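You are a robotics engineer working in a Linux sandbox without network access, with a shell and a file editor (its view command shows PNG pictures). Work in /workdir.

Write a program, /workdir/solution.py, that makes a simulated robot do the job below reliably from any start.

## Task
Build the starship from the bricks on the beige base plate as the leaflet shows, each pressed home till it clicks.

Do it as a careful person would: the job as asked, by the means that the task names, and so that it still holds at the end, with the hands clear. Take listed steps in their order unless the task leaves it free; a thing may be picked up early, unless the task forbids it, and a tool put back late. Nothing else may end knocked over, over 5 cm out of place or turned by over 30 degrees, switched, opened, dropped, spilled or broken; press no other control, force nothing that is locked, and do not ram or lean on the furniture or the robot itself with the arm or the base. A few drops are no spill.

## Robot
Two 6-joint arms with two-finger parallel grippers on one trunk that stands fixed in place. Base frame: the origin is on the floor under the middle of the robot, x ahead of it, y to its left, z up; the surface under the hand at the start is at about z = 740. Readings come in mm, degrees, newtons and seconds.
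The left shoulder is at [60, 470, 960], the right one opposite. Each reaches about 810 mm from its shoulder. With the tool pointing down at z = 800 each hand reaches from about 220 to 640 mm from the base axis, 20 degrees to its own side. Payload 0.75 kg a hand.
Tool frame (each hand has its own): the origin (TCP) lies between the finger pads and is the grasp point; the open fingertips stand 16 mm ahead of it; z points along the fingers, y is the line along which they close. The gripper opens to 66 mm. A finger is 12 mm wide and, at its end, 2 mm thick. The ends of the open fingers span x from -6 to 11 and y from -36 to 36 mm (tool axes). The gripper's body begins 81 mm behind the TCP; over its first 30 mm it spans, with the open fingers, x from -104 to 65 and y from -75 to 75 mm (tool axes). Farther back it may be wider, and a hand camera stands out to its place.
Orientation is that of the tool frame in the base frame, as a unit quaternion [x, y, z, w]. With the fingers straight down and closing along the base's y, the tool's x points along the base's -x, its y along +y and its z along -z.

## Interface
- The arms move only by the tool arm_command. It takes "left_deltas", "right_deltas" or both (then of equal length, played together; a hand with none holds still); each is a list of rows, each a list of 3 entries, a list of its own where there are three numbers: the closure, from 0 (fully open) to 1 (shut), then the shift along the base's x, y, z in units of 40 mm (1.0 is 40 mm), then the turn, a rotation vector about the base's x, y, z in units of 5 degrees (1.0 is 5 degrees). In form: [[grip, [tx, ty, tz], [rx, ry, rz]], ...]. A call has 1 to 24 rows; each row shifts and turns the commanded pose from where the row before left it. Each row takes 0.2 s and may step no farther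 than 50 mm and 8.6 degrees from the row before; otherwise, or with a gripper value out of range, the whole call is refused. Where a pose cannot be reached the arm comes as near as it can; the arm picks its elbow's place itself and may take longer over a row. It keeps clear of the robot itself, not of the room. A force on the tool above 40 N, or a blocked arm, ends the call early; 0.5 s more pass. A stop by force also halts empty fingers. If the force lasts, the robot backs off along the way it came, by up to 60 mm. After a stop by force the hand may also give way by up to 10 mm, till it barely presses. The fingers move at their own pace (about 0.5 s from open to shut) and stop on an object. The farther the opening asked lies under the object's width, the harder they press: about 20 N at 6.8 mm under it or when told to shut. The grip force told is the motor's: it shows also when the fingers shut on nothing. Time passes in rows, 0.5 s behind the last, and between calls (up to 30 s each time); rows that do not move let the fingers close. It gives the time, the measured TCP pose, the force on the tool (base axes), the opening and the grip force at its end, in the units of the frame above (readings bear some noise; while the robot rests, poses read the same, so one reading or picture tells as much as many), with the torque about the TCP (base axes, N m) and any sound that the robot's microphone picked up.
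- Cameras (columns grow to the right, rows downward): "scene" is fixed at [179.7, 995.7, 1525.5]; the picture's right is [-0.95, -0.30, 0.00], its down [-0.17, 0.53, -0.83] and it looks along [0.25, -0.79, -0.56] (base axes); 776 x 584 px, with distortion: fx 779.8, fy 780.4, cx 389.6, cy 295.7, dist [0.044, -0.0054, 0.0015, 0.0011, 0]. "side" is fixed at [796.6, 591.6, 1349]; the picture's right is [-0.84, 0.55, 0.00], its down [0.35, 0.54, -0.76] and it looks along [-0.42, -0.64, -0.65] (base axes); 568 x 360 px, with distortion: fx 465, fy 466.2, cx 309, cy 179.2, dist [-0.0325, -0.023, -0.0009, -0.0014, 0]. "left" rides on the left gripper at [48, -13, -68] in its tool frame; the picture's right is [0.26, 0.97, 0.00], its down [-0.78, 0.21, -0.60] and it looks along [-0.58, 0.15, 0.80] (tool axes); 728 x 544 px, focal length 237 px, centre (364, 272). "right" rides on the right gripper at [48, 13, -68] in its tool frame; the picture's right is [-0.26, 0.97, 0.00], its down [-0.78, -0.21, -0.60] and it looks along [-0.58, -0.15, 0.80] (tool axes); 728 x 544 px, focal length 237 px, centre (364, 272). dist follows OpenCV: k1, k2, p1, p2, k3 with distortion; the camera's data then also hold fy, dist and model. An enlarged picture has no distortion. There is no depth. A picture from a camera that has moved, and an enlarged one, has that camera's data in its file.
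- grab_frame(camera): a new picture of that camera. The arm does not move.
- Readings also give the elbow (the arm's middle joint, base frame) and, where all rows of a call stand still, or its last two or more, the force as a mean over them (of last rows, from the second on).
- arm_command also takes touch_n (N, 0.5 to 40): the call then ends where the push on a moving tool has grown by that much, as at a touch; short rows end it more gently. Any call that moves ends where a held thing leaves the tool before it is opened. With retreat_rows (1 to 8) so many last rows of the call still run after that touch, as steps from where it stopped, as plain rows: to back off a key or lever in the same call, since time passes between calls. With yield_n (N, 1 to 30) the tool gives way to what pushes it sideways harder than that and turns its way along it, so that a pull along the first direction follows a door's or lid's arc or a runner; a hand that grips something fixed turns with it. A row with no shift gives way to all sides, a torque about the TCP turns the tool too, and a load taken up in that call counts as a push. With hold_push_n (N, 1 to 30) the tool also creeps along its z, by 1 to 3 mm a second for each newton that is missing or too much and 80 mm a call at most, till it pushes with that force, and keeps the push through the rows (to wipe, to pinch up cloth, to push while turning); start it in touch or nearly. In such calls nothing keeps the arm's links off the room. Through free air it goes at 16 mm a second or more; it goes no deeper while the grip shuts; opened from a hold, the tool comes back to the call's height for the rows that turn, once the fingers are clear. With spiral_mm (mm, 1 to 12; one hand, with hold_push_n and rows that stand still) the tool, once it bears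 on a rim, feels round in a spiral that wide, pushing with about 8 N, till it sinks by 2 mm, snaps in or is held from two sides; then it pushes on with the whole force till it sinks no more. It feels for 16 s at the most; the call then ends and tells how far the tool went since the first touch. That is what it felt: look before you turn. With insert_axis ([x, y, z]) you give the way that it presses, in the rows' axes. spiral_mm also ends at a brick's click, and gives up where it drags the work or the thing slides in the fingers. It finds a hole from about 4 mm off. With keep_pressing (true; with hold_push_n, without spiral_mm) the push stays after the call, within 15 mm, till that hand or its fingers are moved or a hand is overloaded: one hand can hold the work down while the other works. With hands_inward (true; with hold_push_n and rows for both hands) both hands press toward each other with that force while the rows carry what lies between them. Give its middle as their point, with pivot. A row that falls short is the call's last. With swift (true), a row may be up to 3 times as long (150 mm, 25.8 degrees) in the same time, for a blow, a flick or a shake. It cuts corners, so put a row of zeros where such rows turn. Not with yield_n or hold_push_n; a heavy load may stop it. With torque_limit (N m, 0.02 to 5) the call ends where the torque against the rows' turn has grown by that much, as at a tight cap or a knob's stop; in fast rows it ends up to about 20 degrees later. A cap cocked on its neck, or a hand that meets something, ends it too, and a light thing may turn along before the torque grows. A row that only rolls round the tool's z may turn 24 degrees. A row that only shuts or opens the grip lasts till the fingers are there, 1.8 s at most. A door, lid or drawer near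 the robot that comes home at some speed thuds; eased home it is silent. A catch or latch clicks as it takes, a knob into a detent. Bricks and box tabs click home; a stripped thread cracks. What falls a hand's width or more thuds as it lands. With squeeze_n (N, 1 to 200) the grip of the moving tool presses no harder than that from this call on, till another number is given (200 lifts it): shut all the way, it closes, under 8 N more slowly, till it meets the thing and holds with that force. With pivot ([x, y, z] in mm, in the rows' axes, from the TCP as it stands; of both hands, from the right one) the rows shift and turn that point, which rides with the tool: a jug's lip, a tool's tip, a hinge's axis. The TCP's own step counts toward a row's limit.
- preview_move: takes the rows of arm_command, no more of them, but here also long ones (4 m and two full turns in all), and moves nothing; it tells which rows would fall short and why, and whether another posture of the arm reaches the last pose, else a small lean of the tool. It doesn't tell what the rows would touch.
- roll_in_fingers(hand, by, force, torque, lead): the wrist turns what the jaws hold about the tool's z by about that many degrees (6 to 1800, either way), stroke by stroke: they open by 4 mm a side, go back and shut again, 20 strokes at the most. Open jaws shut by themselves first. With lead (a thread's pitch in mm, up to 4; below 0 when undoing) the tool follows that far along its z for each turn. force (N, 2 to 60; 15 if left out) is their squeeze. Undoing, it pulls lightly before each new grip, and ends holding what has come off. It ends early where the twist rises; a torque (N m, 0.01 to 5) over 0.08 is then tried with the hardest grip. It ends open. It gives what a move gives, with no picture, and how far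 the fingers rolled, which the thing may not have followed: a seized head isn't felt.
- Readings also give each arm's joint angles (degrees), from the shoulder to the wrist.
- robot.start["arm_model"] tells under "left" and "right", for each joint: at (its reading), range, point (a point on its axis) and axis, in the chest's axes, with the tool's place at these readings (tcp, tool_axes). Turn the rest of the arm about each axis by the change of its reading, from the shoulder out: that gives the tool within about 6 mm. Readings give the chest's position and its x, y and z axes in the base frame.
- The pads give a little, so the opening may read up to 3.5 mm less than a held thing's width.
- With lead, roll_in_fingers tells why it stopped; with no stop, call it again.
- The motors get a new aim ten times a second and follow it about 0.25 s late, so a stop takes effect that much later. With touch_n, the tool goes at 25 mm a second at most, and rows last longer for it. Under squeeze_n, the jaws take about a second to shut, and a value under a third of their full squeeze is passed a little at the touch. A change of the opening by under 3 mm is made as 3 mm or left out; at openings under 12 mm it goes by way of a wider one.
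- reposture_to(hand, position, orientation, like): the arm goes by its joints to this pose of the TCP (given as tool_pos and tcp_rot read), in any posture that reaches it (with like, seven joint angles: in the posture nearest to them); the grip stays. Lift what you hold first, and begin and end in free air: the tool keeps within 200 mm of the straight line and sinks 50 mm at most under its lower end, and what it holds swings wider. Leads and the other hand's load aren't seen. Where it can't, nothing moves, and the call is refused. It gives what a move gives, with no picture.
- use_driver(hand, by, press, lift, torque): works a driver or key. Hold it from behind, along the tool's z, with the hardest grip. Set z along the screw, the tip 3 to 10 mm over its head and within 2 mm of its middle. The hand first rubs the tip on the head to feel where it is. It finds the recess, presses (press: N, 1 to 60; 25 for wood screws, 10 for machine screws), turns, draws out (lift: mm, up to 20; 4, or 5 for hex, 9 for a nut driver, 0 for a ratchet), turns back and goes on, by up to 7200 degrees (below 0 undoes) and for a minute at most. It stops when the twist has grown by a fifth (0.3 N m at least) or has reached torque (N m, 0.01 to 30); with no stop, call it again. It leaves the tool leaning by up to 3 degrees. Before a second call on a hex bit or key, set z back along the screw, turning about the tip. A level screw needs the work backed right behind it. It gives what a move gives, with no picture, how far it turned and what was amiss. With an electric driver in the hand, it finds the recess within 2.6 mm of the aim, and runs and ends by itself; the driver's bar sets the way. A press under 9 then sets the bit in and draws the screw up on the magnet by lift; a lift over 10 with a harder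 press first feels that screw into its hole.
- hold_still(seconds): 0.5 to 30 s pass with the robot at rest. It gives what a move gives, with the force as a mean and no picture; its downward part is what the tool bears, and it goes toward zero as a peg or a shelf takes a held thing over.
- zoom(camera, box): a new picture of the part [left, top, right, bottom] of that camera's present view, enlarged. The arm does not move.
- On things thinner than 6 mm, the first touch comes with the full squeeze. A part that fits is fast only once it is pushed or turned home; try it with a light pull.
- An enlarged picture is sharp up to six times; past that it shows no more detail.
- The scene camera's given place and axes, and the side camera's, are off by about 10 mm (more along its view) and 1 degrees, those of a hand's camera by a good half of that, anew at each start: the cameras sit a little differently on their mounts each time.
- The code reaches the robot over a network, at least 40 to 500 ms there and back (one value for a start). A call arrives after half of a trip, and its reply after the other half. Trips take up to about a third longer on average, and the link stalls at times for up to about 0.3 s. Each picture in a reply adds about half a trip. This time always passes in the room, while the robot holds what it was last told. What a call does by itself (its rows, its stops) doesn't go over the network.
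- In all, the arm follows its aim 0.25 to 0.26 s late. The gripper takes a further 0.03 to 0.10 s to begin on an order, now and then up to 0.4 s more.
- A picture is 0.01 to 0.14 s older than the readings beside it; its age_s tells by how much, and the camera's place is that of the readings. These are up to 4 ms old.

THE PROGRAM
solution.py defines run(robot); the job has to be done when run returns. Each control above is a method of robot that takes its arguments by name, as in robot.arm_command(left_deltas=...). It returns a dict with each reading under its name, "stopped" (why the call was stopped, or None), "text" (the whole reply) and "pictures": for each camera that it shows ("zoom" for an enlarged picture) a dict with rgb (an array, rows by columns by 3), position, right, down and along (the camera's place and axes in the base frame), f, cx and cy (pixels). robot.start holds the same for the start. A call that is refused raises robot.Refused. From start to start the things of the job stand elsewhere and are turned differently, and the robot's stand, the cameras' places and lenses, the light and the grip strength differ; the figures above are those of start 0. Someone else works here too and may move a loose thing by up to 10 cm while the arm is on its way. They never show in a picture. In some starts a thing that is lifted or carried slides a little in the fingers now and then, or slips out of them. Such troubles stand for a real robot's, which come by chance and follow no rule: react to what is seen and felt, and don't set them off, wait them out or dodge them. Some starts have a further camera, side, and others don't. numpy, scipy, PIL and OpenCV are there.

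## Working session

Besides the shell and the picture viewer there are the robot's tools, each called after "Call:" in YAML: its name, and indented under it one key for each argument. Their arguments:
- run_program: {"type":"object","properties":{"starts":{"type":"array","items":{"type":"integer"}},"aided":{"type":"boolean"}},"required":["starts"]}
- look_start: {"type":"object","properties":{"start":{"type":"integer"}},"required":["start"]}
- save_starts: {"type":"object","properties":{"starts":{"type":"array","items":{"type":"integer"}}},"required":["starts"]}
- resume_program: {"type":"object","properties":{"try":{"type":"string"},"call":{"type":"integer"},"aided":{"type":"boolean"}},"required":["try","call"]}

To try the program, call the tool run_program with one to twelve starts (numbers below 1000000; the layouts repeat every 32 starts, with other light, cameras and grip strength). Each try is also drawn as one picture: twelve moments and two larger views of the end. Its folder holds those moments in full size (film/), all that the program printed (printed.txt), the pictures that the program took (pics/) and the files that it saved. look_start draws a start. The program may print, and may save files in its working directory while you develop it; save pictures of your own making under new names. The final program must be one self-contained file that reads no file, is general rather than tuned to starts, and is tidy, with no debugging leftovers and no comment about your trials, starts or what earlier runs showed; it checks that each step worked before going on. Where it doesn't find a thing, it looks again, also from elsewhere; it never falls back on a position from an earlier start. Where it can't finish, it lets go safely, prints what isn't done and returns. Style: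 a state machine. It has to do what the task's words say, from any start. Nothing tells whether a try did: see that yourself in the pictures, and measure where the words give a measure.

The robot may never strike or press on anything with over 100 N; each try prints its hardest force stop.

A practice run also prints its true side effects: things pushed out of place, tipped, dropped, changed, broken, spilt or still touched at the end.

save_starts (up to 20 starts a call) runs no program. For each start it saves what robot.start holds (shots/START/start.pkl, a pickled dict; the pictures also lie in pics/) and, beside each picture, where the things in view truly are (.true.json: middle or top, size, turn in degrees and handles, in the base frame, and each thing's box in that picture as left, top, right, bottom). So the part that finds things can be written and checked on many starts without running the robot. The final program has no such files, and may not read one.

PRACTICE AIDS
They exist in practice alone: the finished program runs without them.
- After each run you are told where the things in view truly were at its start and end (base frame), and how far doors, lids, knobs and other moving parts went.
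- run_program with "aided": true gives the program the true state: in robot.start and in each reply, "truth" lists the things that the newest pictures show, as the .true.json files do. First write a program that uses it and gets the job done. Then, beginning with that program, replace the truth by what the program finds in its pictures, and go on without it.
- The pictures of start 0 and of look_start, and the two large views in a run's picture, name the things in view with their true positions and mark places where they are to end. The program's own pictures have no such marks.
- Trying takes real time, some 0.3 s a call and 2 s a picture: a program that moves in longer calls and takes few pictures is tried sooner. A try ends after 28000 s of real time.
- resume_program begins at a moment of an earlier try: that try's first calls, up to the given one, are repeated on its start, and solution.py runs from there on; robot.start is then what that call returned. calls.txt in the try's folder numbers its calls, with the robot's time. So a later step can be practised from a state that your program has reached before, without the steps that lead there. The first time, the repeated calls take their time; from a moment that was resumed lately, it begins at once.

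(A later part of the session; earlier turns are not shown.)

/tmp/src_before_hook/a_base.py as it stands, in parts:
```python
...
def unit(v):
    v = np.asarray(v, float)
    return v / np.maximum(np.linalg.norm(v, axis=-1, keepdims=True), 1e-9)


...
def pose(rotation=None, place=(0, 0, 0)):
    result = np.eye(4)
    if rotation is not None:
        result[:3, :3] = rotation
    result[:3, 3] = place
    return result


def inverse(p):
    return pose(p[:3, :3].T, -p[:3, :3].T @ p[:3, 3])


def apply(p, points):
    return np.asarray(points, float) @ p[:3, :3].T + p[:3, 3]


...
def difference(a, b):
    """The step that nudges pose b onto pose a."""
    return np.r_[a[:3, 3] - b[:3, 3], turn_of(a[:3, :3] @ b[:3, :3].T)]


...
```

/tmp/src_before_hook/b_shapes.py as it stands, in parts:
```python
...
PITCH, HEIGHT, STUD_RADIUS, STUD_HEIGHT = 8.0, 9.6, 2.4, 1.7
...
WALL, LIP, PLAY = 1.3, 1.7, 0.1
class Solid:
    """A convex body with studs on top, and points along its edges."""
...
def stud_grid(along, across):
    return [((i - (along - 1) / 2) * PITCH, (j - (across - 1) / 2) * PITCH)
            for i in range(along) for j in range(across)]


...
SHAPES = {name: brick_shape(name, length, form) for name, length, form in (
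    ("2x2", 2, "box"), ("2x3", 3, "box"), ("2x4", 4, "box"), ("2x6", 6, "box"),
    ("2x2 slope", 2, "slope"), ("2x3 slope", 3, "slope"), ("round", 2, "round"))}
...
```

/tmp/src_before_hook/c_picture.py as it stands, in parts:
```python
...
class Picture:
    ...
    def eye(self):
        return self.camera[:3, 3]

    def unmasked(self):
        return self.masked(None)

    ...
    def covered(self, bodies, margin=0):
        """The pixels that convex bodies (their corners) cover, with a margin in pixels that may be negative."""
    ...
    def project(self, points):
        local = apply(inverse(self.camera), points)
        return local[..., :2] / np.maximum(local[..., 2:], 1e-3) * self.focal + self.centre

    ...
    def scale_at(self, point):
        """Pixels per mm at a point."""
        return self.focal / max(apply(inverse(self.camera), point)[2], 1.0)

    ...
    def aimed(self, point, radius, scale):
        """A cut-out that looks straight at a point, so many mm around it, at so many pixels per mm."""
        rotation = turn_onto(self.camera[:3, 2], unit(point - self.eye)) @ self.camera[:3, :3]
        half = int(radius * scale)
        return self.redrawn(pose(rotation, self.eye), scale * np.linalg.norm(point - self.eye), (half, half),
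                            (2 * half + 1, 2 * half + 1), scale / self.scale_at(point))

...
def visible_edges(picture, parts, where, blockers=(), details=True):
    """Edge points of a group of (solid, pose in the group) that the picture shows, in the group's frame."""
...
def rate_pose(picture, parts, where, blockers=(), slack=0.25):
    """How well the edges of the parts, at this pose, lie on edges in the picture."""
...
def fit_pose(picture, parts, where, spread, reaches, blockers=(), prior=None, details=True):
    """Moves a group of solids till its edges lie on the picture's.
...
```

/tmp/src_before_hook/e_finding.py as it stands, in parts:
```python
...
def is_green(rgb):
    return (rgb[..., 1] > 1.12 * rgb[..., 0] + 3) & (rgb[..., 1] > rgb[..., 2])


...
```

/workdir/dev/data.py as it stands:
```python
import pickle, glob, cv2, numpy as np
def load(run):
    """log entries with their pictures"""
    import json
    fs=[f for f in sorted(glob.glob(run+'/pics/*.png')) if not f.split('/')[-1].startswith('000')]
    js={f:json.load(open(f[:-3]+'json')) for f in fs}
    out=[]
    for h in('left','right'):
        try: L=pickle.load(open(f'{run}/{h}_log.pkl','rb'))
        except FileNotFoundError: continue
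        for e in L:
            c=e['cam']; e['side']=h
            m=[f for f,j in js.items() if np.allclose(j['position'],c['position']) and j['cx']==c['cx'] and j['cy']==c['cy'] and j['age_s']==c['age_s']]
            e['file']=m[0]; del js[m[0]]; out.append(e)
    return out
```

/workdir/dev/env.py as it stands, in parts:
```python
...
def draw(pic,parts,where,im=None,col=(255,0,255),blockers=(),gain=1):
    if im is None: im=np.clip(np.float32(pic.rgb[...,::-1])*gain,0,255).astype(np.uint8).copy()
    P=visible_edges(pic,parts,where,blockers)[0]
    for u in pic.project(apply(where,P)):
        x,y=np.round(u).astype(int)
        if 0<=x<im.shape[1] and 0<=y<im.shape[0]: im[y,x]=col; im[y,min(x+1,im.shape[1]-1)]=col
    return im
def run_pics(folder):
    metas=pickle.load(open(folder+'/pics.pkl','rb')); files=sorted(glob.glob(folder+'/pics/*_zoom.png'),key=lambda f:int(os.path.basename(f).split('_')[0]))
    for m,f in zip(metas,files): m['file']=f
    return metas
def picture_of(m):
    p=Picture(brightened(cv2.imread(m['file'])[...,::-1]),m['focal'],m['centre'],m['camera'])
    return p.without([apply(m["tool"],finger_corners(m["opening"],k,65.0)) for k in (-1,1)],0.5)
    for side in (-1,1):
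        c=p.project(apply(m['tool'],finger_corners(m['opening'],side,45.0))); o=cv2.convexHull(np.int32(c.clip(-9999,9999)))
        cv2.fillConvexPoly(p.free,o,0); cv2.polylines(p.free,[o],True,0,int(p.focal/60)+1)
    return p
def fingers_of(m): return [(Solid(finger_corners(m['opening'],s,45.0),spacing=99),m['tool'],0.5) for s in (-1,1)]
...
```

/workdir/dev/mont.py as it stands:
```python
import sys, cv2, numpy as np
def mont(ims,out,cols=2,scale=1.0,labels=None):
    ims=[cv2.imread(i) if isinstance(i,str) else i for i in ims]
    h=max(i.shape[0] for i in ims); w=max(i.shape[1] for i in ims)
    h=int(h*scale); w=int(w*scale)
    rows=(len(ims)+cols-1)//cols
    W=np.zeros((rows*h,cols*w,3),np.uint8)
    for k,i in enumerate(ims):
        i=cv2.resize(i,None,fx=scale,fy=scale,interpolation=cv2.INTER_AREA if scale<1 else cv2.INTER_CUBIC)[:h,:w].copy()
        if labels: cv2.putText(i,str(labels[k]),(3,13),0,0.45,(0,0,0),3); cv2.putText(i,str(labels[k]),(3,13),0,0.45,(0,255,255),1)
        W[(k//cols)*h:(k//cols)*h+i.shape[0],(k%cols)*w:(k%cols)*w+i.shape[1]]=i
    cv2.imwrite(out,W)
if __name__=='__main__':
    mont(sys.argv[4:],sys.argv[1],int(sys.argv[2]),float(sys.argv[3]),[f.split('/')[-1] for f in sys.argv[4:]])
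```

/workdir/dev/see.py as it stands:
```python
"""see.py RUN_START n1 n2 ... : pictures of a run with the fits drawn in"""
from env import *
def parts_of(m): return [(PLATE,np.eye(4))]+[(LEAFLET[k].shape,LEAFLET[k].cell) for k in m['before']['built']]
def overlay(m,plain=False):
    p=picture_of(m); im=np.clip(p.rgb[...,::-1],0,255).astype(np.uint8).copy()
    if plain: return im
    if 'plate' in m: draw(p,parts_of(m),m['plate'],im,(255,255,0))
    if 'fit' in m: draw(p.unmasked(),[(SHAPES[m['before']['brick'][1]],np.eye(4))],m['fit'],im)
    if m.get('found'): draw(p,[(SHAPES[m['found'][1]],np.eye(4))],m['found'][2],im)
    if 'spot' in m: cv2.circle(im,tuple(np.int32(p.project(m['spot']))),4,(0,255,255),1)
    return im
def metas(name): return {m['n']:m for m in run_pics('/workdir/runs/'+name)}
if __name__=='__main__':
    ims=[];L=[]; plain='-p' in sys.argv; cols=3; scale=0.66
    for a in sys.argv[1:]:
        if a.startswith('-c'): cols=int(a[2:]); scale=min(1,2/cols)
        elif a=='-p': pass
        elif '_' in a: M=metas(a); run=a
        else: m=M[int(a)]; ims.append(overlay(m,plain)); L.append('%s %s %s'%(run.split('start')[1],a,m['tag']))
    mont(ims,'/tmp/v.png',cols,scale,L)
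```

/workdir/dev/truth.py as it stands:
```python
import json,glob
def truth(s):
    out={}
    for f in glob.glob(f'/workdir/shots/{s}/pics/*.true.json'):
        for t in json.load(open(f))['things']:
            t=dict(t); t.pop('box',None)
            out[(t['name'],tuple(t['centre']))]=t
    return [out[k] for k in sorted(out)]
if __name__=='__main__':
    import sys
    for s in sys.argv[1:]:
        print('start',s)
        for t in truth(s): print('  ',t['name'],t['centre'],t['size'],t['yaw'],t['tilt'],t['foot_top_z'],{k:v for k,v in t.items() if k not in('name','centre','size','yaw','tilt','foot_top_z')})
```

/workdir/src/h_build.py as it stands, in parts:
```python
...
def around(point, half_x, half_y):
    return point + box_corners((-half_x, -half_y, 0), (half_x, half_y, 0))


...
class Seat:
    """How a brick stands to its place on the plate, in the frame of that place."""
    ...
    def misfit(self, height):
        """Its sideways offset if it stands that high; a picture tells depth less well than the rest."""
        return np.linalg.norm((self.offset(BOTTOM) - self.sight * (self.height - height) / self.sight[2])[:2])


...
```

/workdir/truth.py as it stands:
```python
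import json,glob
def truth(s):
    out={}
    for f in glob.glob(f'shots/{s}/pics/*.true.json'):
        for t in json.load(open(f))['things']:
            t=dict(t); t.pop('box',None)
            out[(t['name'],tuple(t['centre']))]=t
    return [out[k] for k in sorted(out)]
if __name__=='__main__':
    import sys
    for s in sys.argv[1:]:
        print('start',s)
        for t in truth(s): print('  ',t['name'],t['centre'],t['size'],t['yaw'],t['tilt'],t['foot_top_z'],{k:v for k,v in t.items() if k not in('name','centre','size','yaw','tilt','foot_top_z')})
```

View /tmp/v1.png

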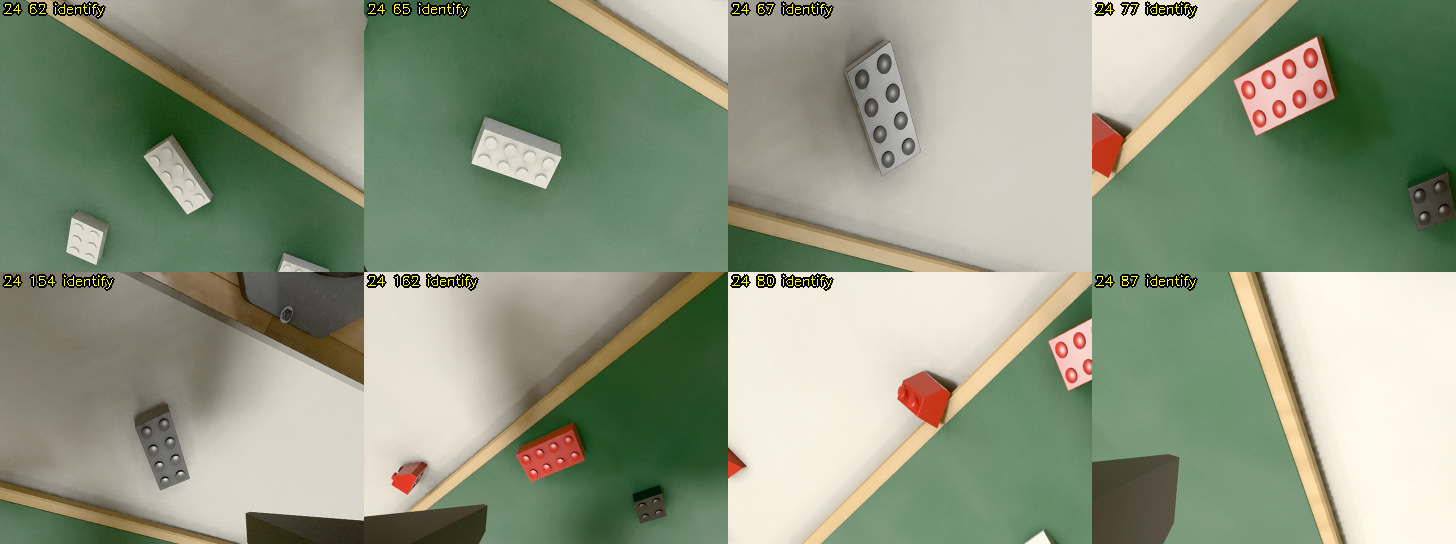

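View /tmp/v.png

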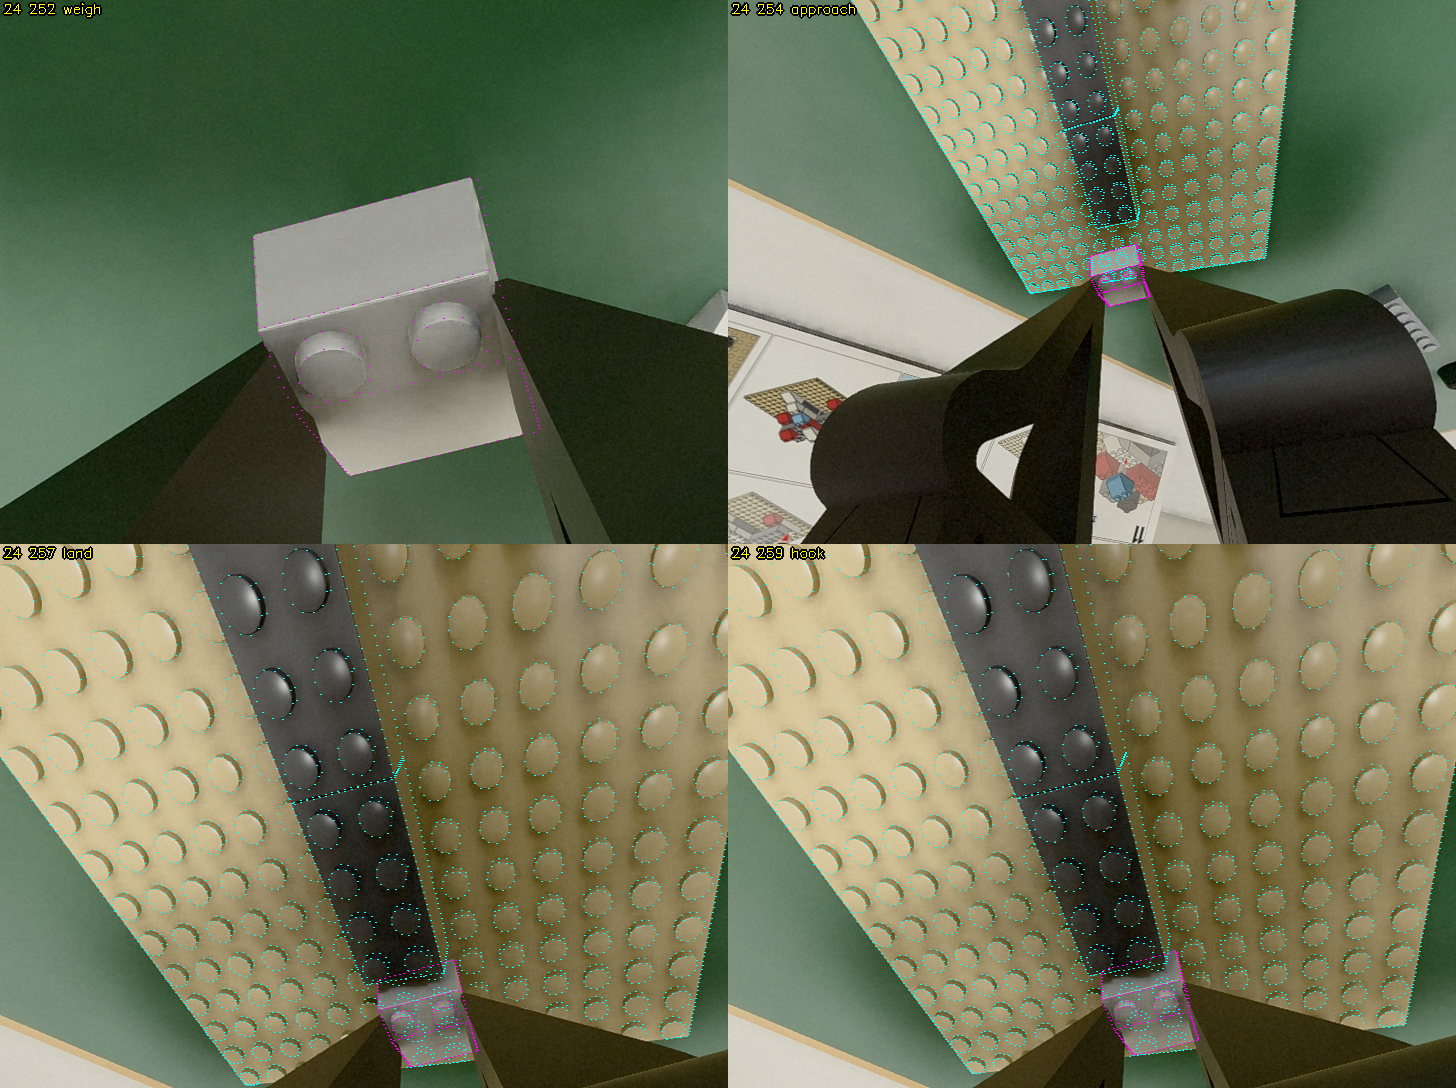

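```bash
cd /workdir/dev; cat > crop.py <<'E'
"""crop.py RUN_START n... : enlarged crop around the held brick, plain and with fit"""
from see import *
ims=[];L=[]
for a in sys.argv[1:]:
    if '_' in a: M=metas(a); continue
    m=M[int(a)]; p=picture_of(m); w=m['fit'] if 'fit' in m else m['found'][2]; sh=SHAPES[m['before']['brick'][1] if 'fit' in m else m['found'][1]]
    v=p.unmasked().aimed(w[:3,3],22,8.0); im=np.clip(v.rgb[...,::-1],0,255).astype(np.uint8).copy(); ims.append(im.copy()); L.append(a)
    draw(v,[(sh,np.eye(4))],w,im); ims.append(im); L.append('%.1f px/mm'%p.scale_at(w[:3,3]))
mont(ims,'/tmp/v.png',4,1,L)
E
python3 crop.py 027_start24 252 254 257 259
```

```text
(no output)
```

View /tmp/v.png

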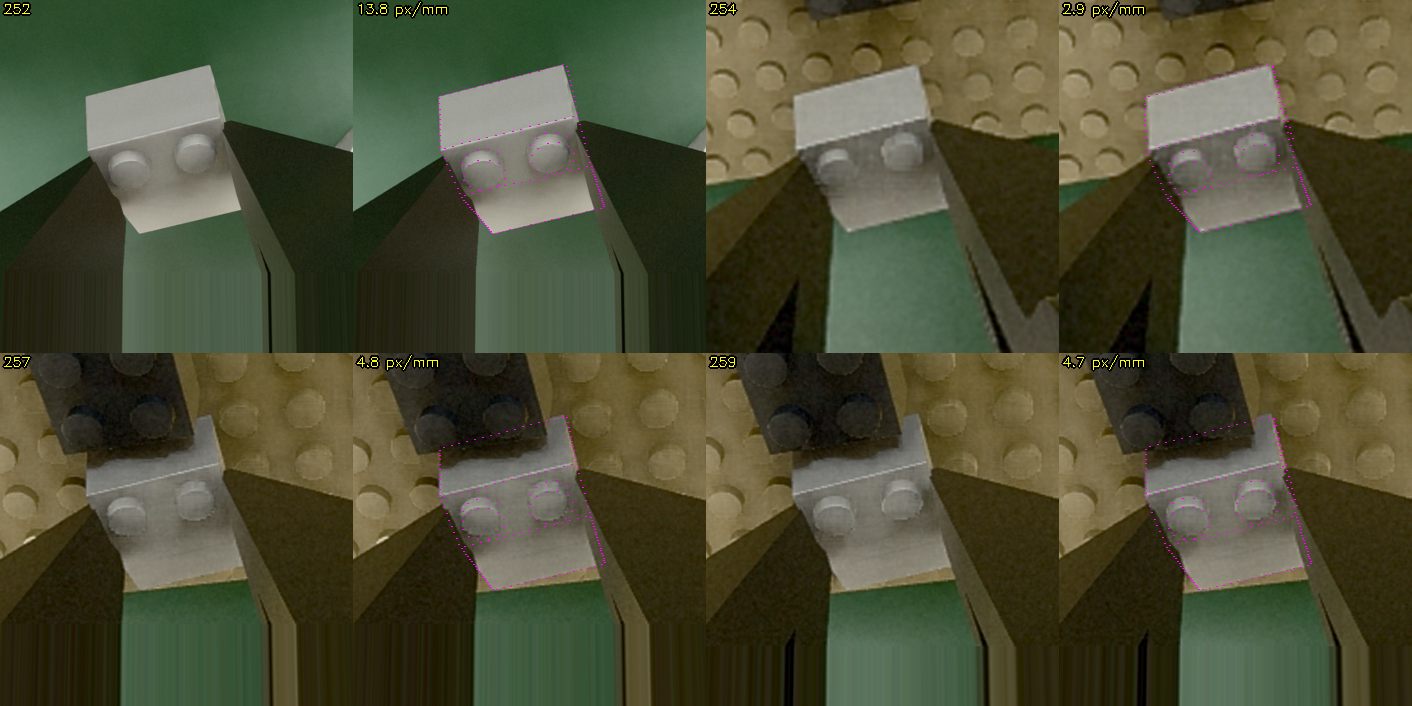

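```bash
cd /workdir/dev; python3 truth.py 24 | cut -c1-150; cat > lab.py <<'E'
"""labelled identification pictures from runs"""
from env import *
def kind_of(n):
    if 'base' in n: return None
    colour = next((c for c in ('dark grey', 'grey', 'white', 'red', 'black', 'blue') if c in n),None)
    if colour is None: return None
    shape = 'round' if 'round' in n else next(s for s, w in (('2x2', 'by-two'), ('2x3', 'by-three'), ('2x4', 'by-four'), ('2x6', 'by-six')) if w in n) + ' slope' * ('slope' in n)
    return colour,shape
def bricks_of(s): return [(kind_of(t['name']),np.array(t['centre']),t) for t in truth(s%32) if kind_of(t['name'])]
def sightings(pattern):
    for folder in sorted(glob.glob('/workdir/runs/'+pattern)):
        if not os.path.exists(folder+'/pics.pkl'): continue
        s=int(folder.split('start')[1]); T=bricks_of(s)
        for m in run_pics(folder):
            if 'spot' in m and 'file' in m:
                m['run']=os.path.basename(folder); P=m['found'][2][:3,3] if m.get('found') else m['spot']
                k,c,t=min(T,key=lambda e:np.linalg.norm(e[1][:2]-P[:2])); d=np.linalg.norm(c[:2]-P[:2])
                m['true']=(k,c,t) if d<(13 if m.get('found') else 24) else None
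                yield m
if __name__=='__main__':
    for pat in sys.argv[1:]:
        C=Counter((m['tag'],bool(m.get('found')),bool(m['true'])) for m in sightings(pat)); print(pat,dict(C))
E
python3 lab.py '021*' '022*' '027*'; python3 - <<'E'
import pickle
m=pickle.load(open('/workdir/runs/021_start1/pics.pkl','rb')); print(len(m), [ (x['tag'], list(x.keys())) for x in m[30:31]])
E
```

```text
start 24
   beige base plate [518.0, -70.0, 751.0] [112.0, 112.0, 5.0] -44.0 0 [749.0, 754.0] {}
   black round brick [300.0, -139.0, 746.0] [16.0, 16.0, 11.0] 1.0 0 [740.0, 751.0] {}
   black round brick [480.0, 138.0, 755.0] [16.0, 16.0, 11.0] 95.0 0 [749.0, 760.0] {}
   black two-by-two brick [415.0, 143.0, 755.0] [16.0, 16.0, 11.0] 79.0 0 [749.0, 760.0] {}
   dark grey two-by-four brick [298.0, -314.0, 746.0] [32.0, 16.0, 11.0] 41.0 0 [740.0, 751.0] {}
   dark grey two-by-four brick [605.0, -218.0, 755.0] [32.0, 16.0, 11.0] 66.0 0 [749.0, 760.0] {}
   grey two-by-six brick [372.0, -456.0, 746.0] [48.0, 16.0, 11.0] 0.0 0 [740.0, 751.0] {}
   grey two-by-six brick [483.0, 70.0, 755.0] [48.0, 16.0, 11.0] 87.0 0 [749.0, 760.0] {}
   red two-by-four brick [359.0, 112.0, 755.0] [32.0, 16.0, 11.0] -101.0 0 [749.0, 760.0] {}
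   red two-by-two sloped brick [449.0, 99.0, 755.0] [16.0, 16.0, 11.0] -38.0 0 [749.0, 760.0] {}
   red two-by-two sloped brick [557.0, -299.0, 755.0] [16.0, 16.0, 11.0] -175.0 0 [749.0, 760.0] {}
   white two-by-four brick [377.0, -264.0, 755.0] [32.0, 16.0, 11.0] -124.0 0 [749.0, 760.0] {}
   white two-by-four brick [398.0, -180.0, 755.0] [32.0, 16.0, 11.0] -83.0 0 [749.0, 760.0] {}
   white two-by-three brick [437.0, -302.0, 755.0] [24.0, 16.0, 11.0] -3.0 0 [749.0, 760.0] {}
   white two-by-three sloped brick [593.0, -277.0, 755.0] [24.0, 16.0, 11.0] 100.0 0 [749.0, 760.0] {}
   white two-by-two sloped brick [534.0, 120.0, 755.0] [16.0, 16.0, 11.0] 154.0 0 [749.0, 760.0] {}
021* {('spot', False, True): 135}
022* {('identify', True, True): 63, ('identify', False, True): 3, ('identify', False, False): 9, ('identify', True, False): 54, ('inspect', True, True): 6, ('set_down', True, False): 49, ('inspect', True, False): 73, ('missed', True, False): 8, ('inspect', False, False): 1}
027* {('identify', True, True): 76, ('identify', True, False): 42, ('identify', False, False): 7, ('inspect', True, True): 10, ('set_down', True, False): 8, ('inspect', True, False): 7, ('inspect', False, True): 2, ('missed', False, False): 1}
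37 [('cell', ['n', 'side', 'focal', 'centre', 'camera', 'tool', 'opening', 'joints', 'offsets', 'mount', 'tag', 'truth', 'cell'])]
```

```bash
cd /workdir/dev; cat > col1.py <<'E'
from lab import *
rows=[]
for pat in ('022*','027*'):
  for m in sightings(pat):
    if not m.get('found'): continue
    p=picture_of(m); sh=SHAPES[m['found'][1]]; w=m['found'][2]; v=p.aimed(w[:3,3],50,min(7,p.scale_at(w[:3,3])))
    body,scale=[apply(w,sh.corners)],v.scale_at(w[:3,3])
    inner=v.rgb[v.covered(body,-0.7*scale)&(v.free>0)].clip(1); around=v.rgb[v.covered(body,22*scale)&~v.covered(body,6*scale)&(v.free>0)]
    if min(len(inner),len(around))<20: continue
    g=is_green(around); paper=1.85*np.median(around[g,1]) if g.mean()>0.4 else np.percentile(around[~g,1],60)
    f=rate_pose(v,[(sh,np.eye(4))],w)
    true=m['true'][0] if m['true'] and m['true'][0][1]==sh.name and m['tag']!='set_down' else ('?'+m['found'][0],sh.name)
    rg=inner[:,0]/inner[:,1]; br=inner[:,2]/inner[:,0]
    rows.append(dict(id=(m['run'],m['n']),tag=m['tag'],true=true,share=f.share,outline=f.outline,score=f.score,paper=paper,g=g.mean(),lum=np.percentile(inner[:,1],[5,15,30,60])/paper,rg=np.percentile(rg,[10,50,90]),br=np.percentile(br,[10,50,90]),green=is_green(inner).mean(),down=-w[2,:3],bg=np.median(around[~g],0) if (~g).sum()>20 else np.zeros(3)))
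pickle.dump(rows,open('/tmp/col1.pkl','wb'))
E
python3 col1.py; python3 - <<'E'
import pickle,numpy as np
np.set_printoptions(precision=2,suppress=True,linewidth=200)
R=pickle.load(open('/tmp/col1.pkl','rb'))
for c in sorted({r['true'][0] for r in R}):
    S=[r for r in R if r['true'][0]==c]; print(c,len(S))
    for k in ('lum','rg','br','green','share','outline'):
        A=np.array([r[k] for r in S]); print('   ',k,'min',np.round(A.min(0),2),'med',np.round(np.median(A,0),2),'max',np.round(A.max(0),2))
E
```

```text
?black 5
    lum min [0.19 0.22 0.26 0.35] med [0.3  0.37 0.47 0.62] max [0.49 0.7  0.74 0.77]
    rg min [0.23 0.67 0.79] med [0.76 1.1  1.18] max [1.12 1.2  1.48]
    br min [0.11 0.58 0.63] med [0.47 0.76 0.91] max [1.41 1.78 5.89]
    green min 0.0 med 0.0 max 0.35
    share min 0.53 med 0.58 max 0.8
    outline min 0.23 med 0.57 max 0.79
?blue 7
    lum min [0.21 0.27 0.44 0.67] med [0.4  0.53 0.79 0.81] max [0.7  0.86 0.89 0.9 ]
    rg min [0.14 0.68 0.78] med [0.43 0.76 0.84] max [0.79 0.83 0.87]
    br min [1.23 1.41 1.45] med [1.37 1.57 2.78] max [ 1.52  1.67 10.04]
    green min 0.0 med 0.0 max 0.0
    share min 0.76 med 0.82 max 0.91
    outline min 0.76 med 0.87 max 0.95
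?dark grey 111
    lum min [0.01 0.01 0.05 0.14] med [0.27 0.32 0.34 0.38] max [0.69 0.77 0.81 0.94]
    rg min [0.13 0.5  0.97] med [0.82 0.99 1.03] max [1.17 1.24 1.39]
    br min [0.15 0.4  0.53] med [0.93 1.   1.27] max [ 1.19  2.22 11.42]
    green min 0.0 med 0.01 max 0.39
    share min 0.54 med 0.72 max 0.87
    outline min 0.5 med 0.77 max 0.91
?grey 65
    lum min [0.19 0.32 0.33 0.35] med [0.69 0.84 0.9  0.95] max [1.3  1.43 1.49 1.59]
    rg min [0.33 0.98 0.99] med [1.05 1.12 1.16] max [1.27 1.29 1.48]
    br min [0.29 0.41 0.55] med [0.54 0.66 0.77] max [1.03 1.04 1.32]
    green min 0.0 med 0.0 max 0.42
    share min 0.55 med 0.64 max 0.86
    outline min 0.24 med 0.57 max 0.99
?red 13
    lum min [0.   0.   0.03 0.15] med [0.15 0.16 0.18 0.26] max [0.23 0.26 0.3  0.5 ]
    rg min [1.29 1.92 3.37] med [2.24 3.46 4.51] max [ 4.73  5.6  80.06]
    br min [0.01 0.07 0.14] med [0.04 0.17 0.37] max [0.25 0.52 0.77]
    green min 0.0 med 0.0 max 0.0
    share min 0.64 med 0.8 max 0.99
    outline min 0.68 med 0.79 max 0.99
?white 43
    lum min [0.14 0.21 0.24 0.43] med [0.63 0.74 0.89 0.99] max [1.04 1.09 1.14 1.17]
    rg min [0.74 0.96 0.97] med [1.   1.02 1.04] max [1.16 1.35 1.66]
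    br min [0.14 0.47 0.6 ] med [0.87 0.91 0.94] max [1.1  1.11 1.64]
    green min 0.0 med 0.0 max 0.04
    share min 0.5 med 0.72 max 0.98
    outline min 0.4 med 0.66 max 0.97
black 21
    lum min [0.05 0.13 0.15 0.18] med [0.14 0.22 0.27 0.34] max [0.24 0.3  0.39 0.69]
    rg min [0.11 0.95 0.98] med [0.38 1.06 1.11] max [1.12 1.21 1.33]
    br min [0.36 0.57 0.73] med [0.72 0.89 1.05] max [1.08 1.15 4.68]
    green min 0.0 med 0.12 max 0.33
    share min 0.69 med 0.81 max 0.89
    outline min 0.65 med 0.82 max 0.95
dark grey 29
    lum min [0.01 0.04 0.11 0.26] med [0.16 0.22 0.33 0.43] max [0.45 0.49 0.62 0.84]
    rg min [0.35 0.94 0.97] med [0.96 1.   1.07] max [1.21 1.31 1.48]
    br min [0.13 0.32 0.44] med [0.73 0.95 0.98] max [1.09 1.18 7.82]
    green min 0.0 med 0.01 max 0.31
    share min 0.73 med 0.83 max 0.93
    outline min 0.67 med 0.86 max 0.97
grey 28
    lum min [0.02 0.08 0.14 0.41] med [0.3  0.39 0.58 0.67] max [0.52 0.67 0.73 0.8 ]
    rg min [0.61 0.94 0.97] med [0.85 1.   1.02] max [1.04 1.06 1.08]
    br min [0.83 0.89 0.91] med [0.97 0.99 1.09] max [1.06 1.18 2.48]
    green min 0.0 med 0.01 max 0.2
    share min 0.71 med 0.86 max 0.9
    outline min 0.67 med 0.92 max 0.98
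red 21
    lum min [0.   0.01 0.05 0.15] med [0.16 0.2  0.22 0.33] max [0.28 0.36 0.67 1.02]
    rg min [1.11 1.22 3.17] med [2.02 3.01 4.25] max [ 3.87  5.06 85.96]
    br min [0.01 0.08 0.16] med [0.08 0.23 0.47] max [0.23 0.79 0.93]
    green min 0.0 med 0.0 max 0.0
    share min 0.74 med 0.87 max 0.93
    outline min 0.74 med 0.89 max 0.97
white 53
    lum min [0.38 0.42 0.56 0.9 ] med [0.65 0.83 1.   1.04] max [1.16 1.22 1.28 1.34]
    rg min [0.91 0.98 0.98] med [1.   1.01 1.02] max [1.07 1.08 1.09]
    br min [0.78 0.86 0.87] med [0.9  0.94 0.96] max [1.03 1.04 1.05]
    green min 0.0 med 0.0 max 0.04
    share min 0.63 med 0.82 max 0.92
    outline min 0.72 med 0.88 max 0.99
```

```bash
cd /workdir/dev; cat > col2.py <<'E'
from see import *
R=pickle.load(open('/tmp/col1.pkl','rb'))
def tile(r):
    m=metas(r['id'][0])[r['id'][1]]; p=picture_of(m); w=m['found'][2]; v=p.unmasked().aimed(w[:3,3],30,3.0)
    return np.clip(v.rgb[...,::-1],0,255).astype(np.uint8).copy()
ims=[];L=[]
for sel,key in ((lambda r:r['true']==('white','2x4'),lambda r:r['lum'][1]),(lambda r:r['true'][0]=='dark grey',lambda r:-r['lum'][1]),(lambda r:r['true'][0]=='?dark grey',lambda r:-r['lum'][2]),(lambda r:r['true']==('?white','2x4'),lambda r:r['lum'][1])):
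    for r in sorted(filter(sel,R),key=key)[:8]: ims.append(tile(r)); L.append('%.2f %.2f %.2f'%tuple(r['lum'][[1,2,3]]))
mont(ims,'/tmp/v.png',8,1,L)
E
python3 col2.py
```

```text
(no output)
```

View /tmp/v.png

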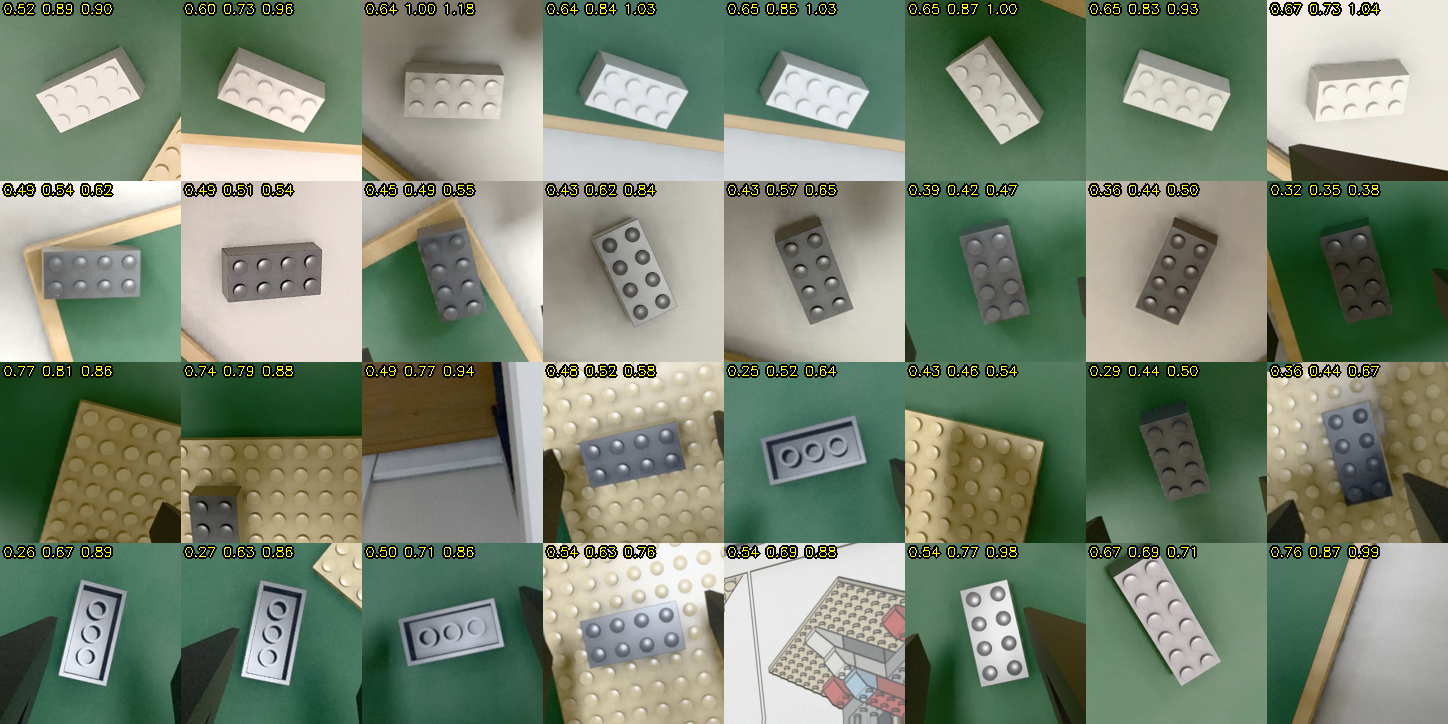

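```bash
cd /workdir/dev; cat > bias.py <<'E'
from see import *
for run in ('027_start6','027_start7','027_start13','027_start24'):
    M=run_pics('/workdir/runs/'+run); ref=None
    for m in M:
        if m['tag'] not in ('weigh','approach','land','verify') or 'fit' not in m: continue
        p=picture_of(m).unmasked(); col,name,_=m['before']['brick']; sh=SHAPES[name]
        f=fit_pose(p,[(sh,np.eye(4))],m['fit'],[3]*3+[4]*3,[1.2,0.8,0.5,0.4,0.3],fingers_of(m))
        H=inverse(m['tool'])@f.pose; eye=m['mount'][:3,3]
        if m['tag']=='verify':
            s=Seat(m['plate']@m['before']['cell'],f.pose,p.eye); d=np.linalg.norm(s.sight); print(run,m['n'],'verify',col,name,'scale %.1f'%p.scale_at(f.pose[:3,3]),'dist %.0f'%d,'too far by %.2f'%(s.height/s.sight[2]*d),'misfit %.2f'%s.misfit(0)); continue
        if m['tag']=='weigh': ref=H; print(run,m['n'],'weigh',col,name,'scale %.1f'%p.scale_at(f.pose[:3,3]),'y %.2f'%H[1,3],'closing axis',np.degrees(H[1,[0,2]]) if abs(H[1,1])>.7 else '', 'share %.2f'%f.share); continue
        d=difference(H,ref); print('       ',m['n'],m['tag'],'scale %.1f'%p.scale_at(f.pose[:3,3]),'along %.2f'%(d[:3]@unit(ref[:3,3]-eye)),d)
E
python3 bias.py; python3 - <<'E'
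import sys; sys.path.insert(0,'/workdir/dev')
from truth import truth
import numpy as np
P=np.array([t['centre'] for s in range(32) for t in truth(s) if 'base' not in t['name']])
d=np.min([np.linalg.norm(P-[60,k*470,960],axis=1) for k in (1,-1)],0)
print(P.min(0),P.max(0),np.sort(d)[-12:].round(),np.sort(d)[:5].round())
E
```

```text
027_start6 100 weigh dark grey 2x4 scale 9.5 y -0.02 closing axis [-0.31  0.49] share 0.74
        103 approach scale 5.0 along -0.07 [ 0.02  0.02 -0.07 -0.29  0.16 -0.03]
        106 land scale 4.9 along -0.03 [-0.02  0.06 -0.04 -0.9   0.05 -0.09]
027_start6 119 verify dark grey 2x4 scale 4.0 dist 126 too far by 0.24 misfit 0.22
027_start6 130 weigh dark grey 2x4 scale 10.0 y 0.05 closing axis [ 0.43 -0.29] share 0.86
        132 approach scale 3.8 along 0.00 [ 0.01 -0.03  0.   -0.04 -0.01 -0.03]
        135 land scale 4.8 along 0.06 [-0.03  0.02  0.06 -0.3  -0.03 -0.13]
027_start6 150 verify dark grey 2x4 scale 3.1 dist 122 too far by 0.82 misfit 0.19
027_start6 187 weigh white 2x4 scale 9.5 y 0.02 closing axis [ 0.38 -0.54] share 0.86
027_start7 107 weigh dark grey 2x4 scale 10.0 y -0.07 closing axis [-0.27  1.69] share 0.73
        109 approach scale 4.7 along 0.19 [-0.08 -0.    0.17 -0.14  0.23  0.04]
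        112 land scale 4.3 along 0.05 [-0.02  0.03  0.05 -0.25  0.34 -0.04]
027_start7 127 verify dark grey 2x4 scale 4.2 dist 123 too far by 0.65 misfit 0.03
027_start7 142 weigh dark grey 2x4 scale 12.3 y 0.10 closing axis  share 0.71
027_start7 165 weigh dark grey 2x4 scale 9.6 y 0.01 closing axis [-0.1   0.28] share 0.77
        167 approach scale 3.9 along 0.21 [-0.09  0.05  0.19 -0.64 -0.21 -0.18]
        170 land scale 5.1 along 0.21 [-0.11  0.    0.18 -0.31 -0.11 -0.03]
        184 land scale 5.1 along 0.84 [-0.63 -0.13  0.62  1.13 -3.32  0.15]
        198 land scale 5.1 along 0.19 [-0.26 -0.04  0.08  0.66 -5.02  0.04]
027_start7 216 verify dark grey 2x4 scale 3.6 dist 125 too far by 0.71 misfit 0.05
027_start7 226 verify dark grey 2x4 scale 3.6 dist 129 too far by 1.21 misfit 0.07
027_start13 104 weigh dark grey 2x4 scale 9.8 y -0.04 closing axis [0.25 0.07] share 0.69
        106 approach scale 5.6 along 0.61 [-0.26 -0.05  0.55 -0.3  -0.78 -0.22]
        109 land scale 5.2 along 0.45 [-0.16 -0.    0.43 -0.56 -0.63 -0.26]
027_start13 122 verify dark grey 2x4 scale 4.1 dist 140 too far by 1.77 misfit 0.42
027_start13 139 weigh dark grey 2x4 scale 13.9 y -0.26 closing axis [ 0.65 -0.99] share 0.75
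027_start13 182 weigh dark grey 2x4 scale 12.5 y -0.09 closing axis  share 0.91
027_start24 104 weigh dark grey 2x4 scale 9.8 y -0.02 closing axis [-1.05  0.92] share 0.84
027_start24 125 weigh dark grey 2x4 scale 9.6 y 0.00 closing axis [0.23 0.61] share 0.85
        127 approach scale 5.2 along 0.09 [-0.04  0.    0.08 -0.26  0.03  0.01]
        130 land scale 4.7 along 0.15 [-0.08  0.02  0.14 -0.88 -0.    0.18]
027_start24 146 verify dark grey 2x4 scale 4.0 dist 144 too far by 0.47 misfit 0.19
027_start24 178 weigh dark grey 2x4 scale 9.3 y 0.09 closing axis [ 0.22 -0.37] share 0.73
027_start24 199 weigh dark grey 2x4 scale 9.7 y -0.03 closing axis [-0.08  1.4 ] share 0.84
        201 approach scale 4.3 along 0.19 [-0.08 -0.04  0.17 -0.04  0.79  0.06]
        204 land scale 4.7 along 0.02 [-0.    0.06  0.03 -0.96  1.1  -0.07]
027_start24 219 verify dark grey 2x4 scale 3.5 dist 142 too far by 0.97 misfit 0.35
027_start24 231 weigh white 2x3 slope scale 14.2 y 0.61 closing axis [-0.46  0.22] share 0.66
027_start24 252 weigh white 2x3 slope scale 13.9 y 0.68 closing axis [-0.21  0.71] share 0.64
        254 approach scale 2.9 along -0.50 [ 0.21 -0.44 -0.51  0.98  0.14  0.33]
        257 land scale 4.8 along 1.43 [-1.09 -0.31  1.03  0.35 -3.78  0.13]
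[ 281. -522.  743.] [665. 553. 755.] [716. 717. 720. 720. 723. 731. 732. 734. 735. 736. 736. 758.] [325. 335. 339. 340. 341.]
```

```bash
cd /workdir/dev; cat > crop2.py <<'E'
"""crop2.py RUN_START n... : big crop around the brick with the fit drawn in"""
from see import *
ims=[];L=[]
for a in sys.argv[1:]:
    if '_' in a: M=metas(a); continue
    m=M[int(a)]; p=picture_of(m); w=m['fit'] if 'fit' in m else m['found'][2]; sh=SHAPES[m['before']['brick'][1] if 'fit' in m else m['found'][1]]
    r=sh.high[0]+6; v=p.unmasked().aimed(w[:3,3],r,340/r); im=np.clip(v.rgb[...,::-1],0,255).astype(np.uint8).copy()
    P=visible_edges(v,[(sh,np.eye(4))],w,fingers_of(m))[0]
    for u in v.project(apply(w,P)): cv2.circle(im,tuple(np.int32(np.round(u))),1,(255,0,255),-1)
    ims.append(im[:680,:680]); L.append('%s %.1f px/mm'%(a,p.scale_at(w[:3,3])))
mont(ims,'/tmp/v.png',2,1,L)
E
python3 crop2.py 027_start24 231 252
```

```text
(no output)
```

View /tmp/v.png

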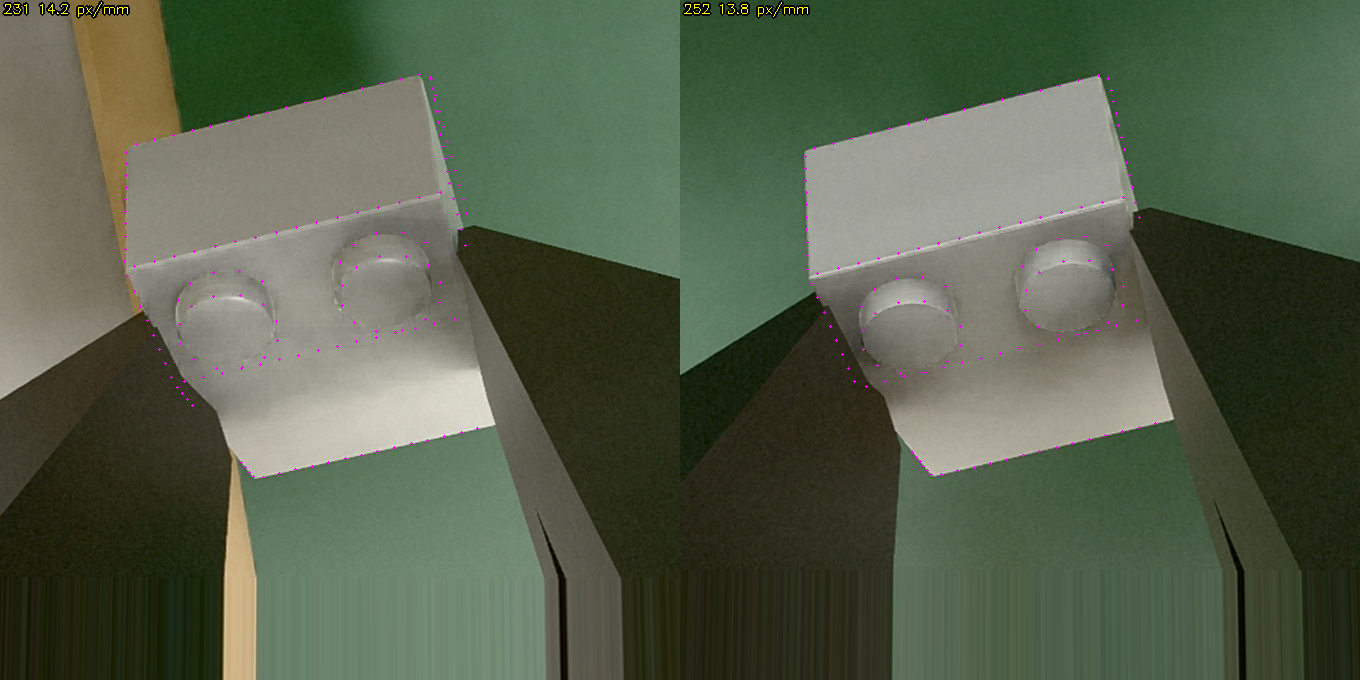

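```bash
cd /workdir/dev; cat > slope1.py <<'E'
from lab import *
def slope(length,lip,top,dl=0.0):
    x,y,z=length*PITCH/2-PLAY,PITCH-PLAY,HEIGHT/2
    profile=[(-x,-z),(x+dl,-z),(x+dl,lip-z),(top-x,z),(-x,z)]
    s=Solid([(u,v,w) for u,w in profile for v in (-y,y)],stud_grid(length,2)[:2]); return s
S={2:[],3:[]}
for pat in ('022*','027*'):
    for m in sightings(pat):
        if m.get('found') and 'slope' in m['found'][1]:
            sh=SHAPES[m['found'][1]]; p=picture_of(m); w=m['found'][2]
            if w[2,2]<0.95 or not (m['true'] or m['found'][0] in ('red','blue') or m['tag']!='identify'): continue
            v=p.aimed(w[:3,3],22,p.scale_at(w[:3,3])); S[sh.length].append((v,w,m['found'][0]))
for n in (2,3):
    print(n,len(S[n]))
    for lip in (0.4,0.8,1.2,1.6,2.0,2.4):
        row=[]
        for top in (7.4,7.8,8.2):
            s=slope(n,lip,top); F=[fit_pose(v,[(s,np.eye(4))],w,[3]*3+[4]*3,[1,0.6,0.4,0.3]) for v,w,c in S[n]]
            F=[rate_pose(v,[(s,np.eye(4))],f.pose,slack=0.12) for f,(v,w,c) in zip(F,S[n])]
            row.append('%.3f/%.3f tilt %5.1f'%(np.mean([f.share for f in F]),np.mean([f.outline for f in F]),np.median([np.degrees(f.pose[2,0]) for f in F])))
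        print('  lip',lip,row)
E
python3 slope1.py
```

```text
2 34
  lip 0.4 ['0.733/0.730 tilt   0.9', '0.766/0.769 tilt   1.4', '0.741/0.736 tilt   1.4']
  lip 0.8 ['0.736/0.734 tilt   1.2', '0.765/0.768 tilt   1.9', '0.741/0.738 tilt   1.4']
  lip 1.2 ['0.746/0.746 tilt   1.1', '0.778/0.785 tilt   1.5', '0.751/0.750 tilt   1.5']
  lip 1.6 ['0.760/0.763 tilt   1.0', '0.793/0.803 tilt   1.5', '0.764/0.769 tilt   1.6']
  lip 2.0 ['0.775/0.782 tilt   0.9', '0.811/0.825 tilt   1.3', '0.783/0.792 tilt   1.3']
  lip 2.4 ['0.794/0.804 tilt   0.7', '0.829/0.848 tilt   1.0', '0.800/0.813 tilt   1.0']
3 12
  lip 0.4 ['0.697/0.709 tilt   3.3', '0.693/0.703 tilt   3.4', '0.692/0.702 tilt   3.4']
  lip 0.8 ['0.706/0.719 tilt   2.9', '0.704/0.717 tilt   2.9', '0.702/0.715 tilt   3.0']
  lip 1.2 ['0.720/0.740 tilt   2.7', '0.719/0.737 tilt   2.7', '0.717/0.736 tilt   2.7']
  lip 1.6 ['0.742/0.770 tilt   2.0', '0.739/0.764 tilt   1.9', '0.738/0.762 tilt   2.0']
  lip 2.0 ['0.759/0.789 tilt   1.5', '0.758/0.787 tilt   1.5', '0.755/0.783 tilt   1.5']
  lip 2.4 ['0.775/0.808 tilt   1.0', '0.773/0.805 tilt   1.1', '0.771/0.802 tilt   1.2']
```

```bash
cd /workdir/dev; sed -i 's/for lip in (0.4,0.8,1.2,1.6,2.0,2.4)/for lip in (2.6,2.8,3.0,3.2,3.4,3.6,4.0)/; s/for top in (7.4,7.8,8.2)/for top in (7.7,7.9)/' slope1.py; python3 slope1.py
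```

```text
2 34
  lip 2.6 ['0.832/0.852 tilt   0.5', '0.837/0.859 tilt   0.9']
  lip 2.8 ['0.839/0.861 tilt   0.4', '0.845/0.869 tilt   0.6']
  lip 3.0 ['0.842/0.864 tilt   0.2', '0.850/0.873 tilt   0.4']
  lip 3.2 ['0.842/0.864 tilt   0.0', '0.851/0.874 tilt   0.2']
  lip 3.4 ['0.840/0.862 tilt  -0.2', '0.850/0.872 tilt   0.0']
  lip 3.6 ['0.835/0.855 tilt  -0.6', '0.845/0.866 tilt  -0.0']
  lip 4.0 ['0.811/0.824 tilt  -0.7', '0.823/0.837 tilt  -0.2']
3 12
  lip 2.6 ['0.780/0.815 tilt   0.9', '0.779/0.813 tilt   0.9']
  lip 2.8 ['0.784/0.816 tilt   0.7', '0.782/0.814 tilt   0.7']
  lip 3.0 ['0.785/0.815 tilt   0.5', '0.783/0.813 tilt   0.5']
  lip 3.2 ['0.783/0.810 tilt   0.2', '0.781/0.809 tilt   0.3']
  lip 3.4 ['0.775/0.802 tilt  -0.1', '0.774/0.800 tilt  -0.1']
  lip 3.6 ['0.756/0.777 tilt  -0.3', '0.755/0.776 tilt  -0.3']
  lip 4.0 ['0.719/0.731 tilt   0.4', '0.718/0.731 tilt   0.4']
```

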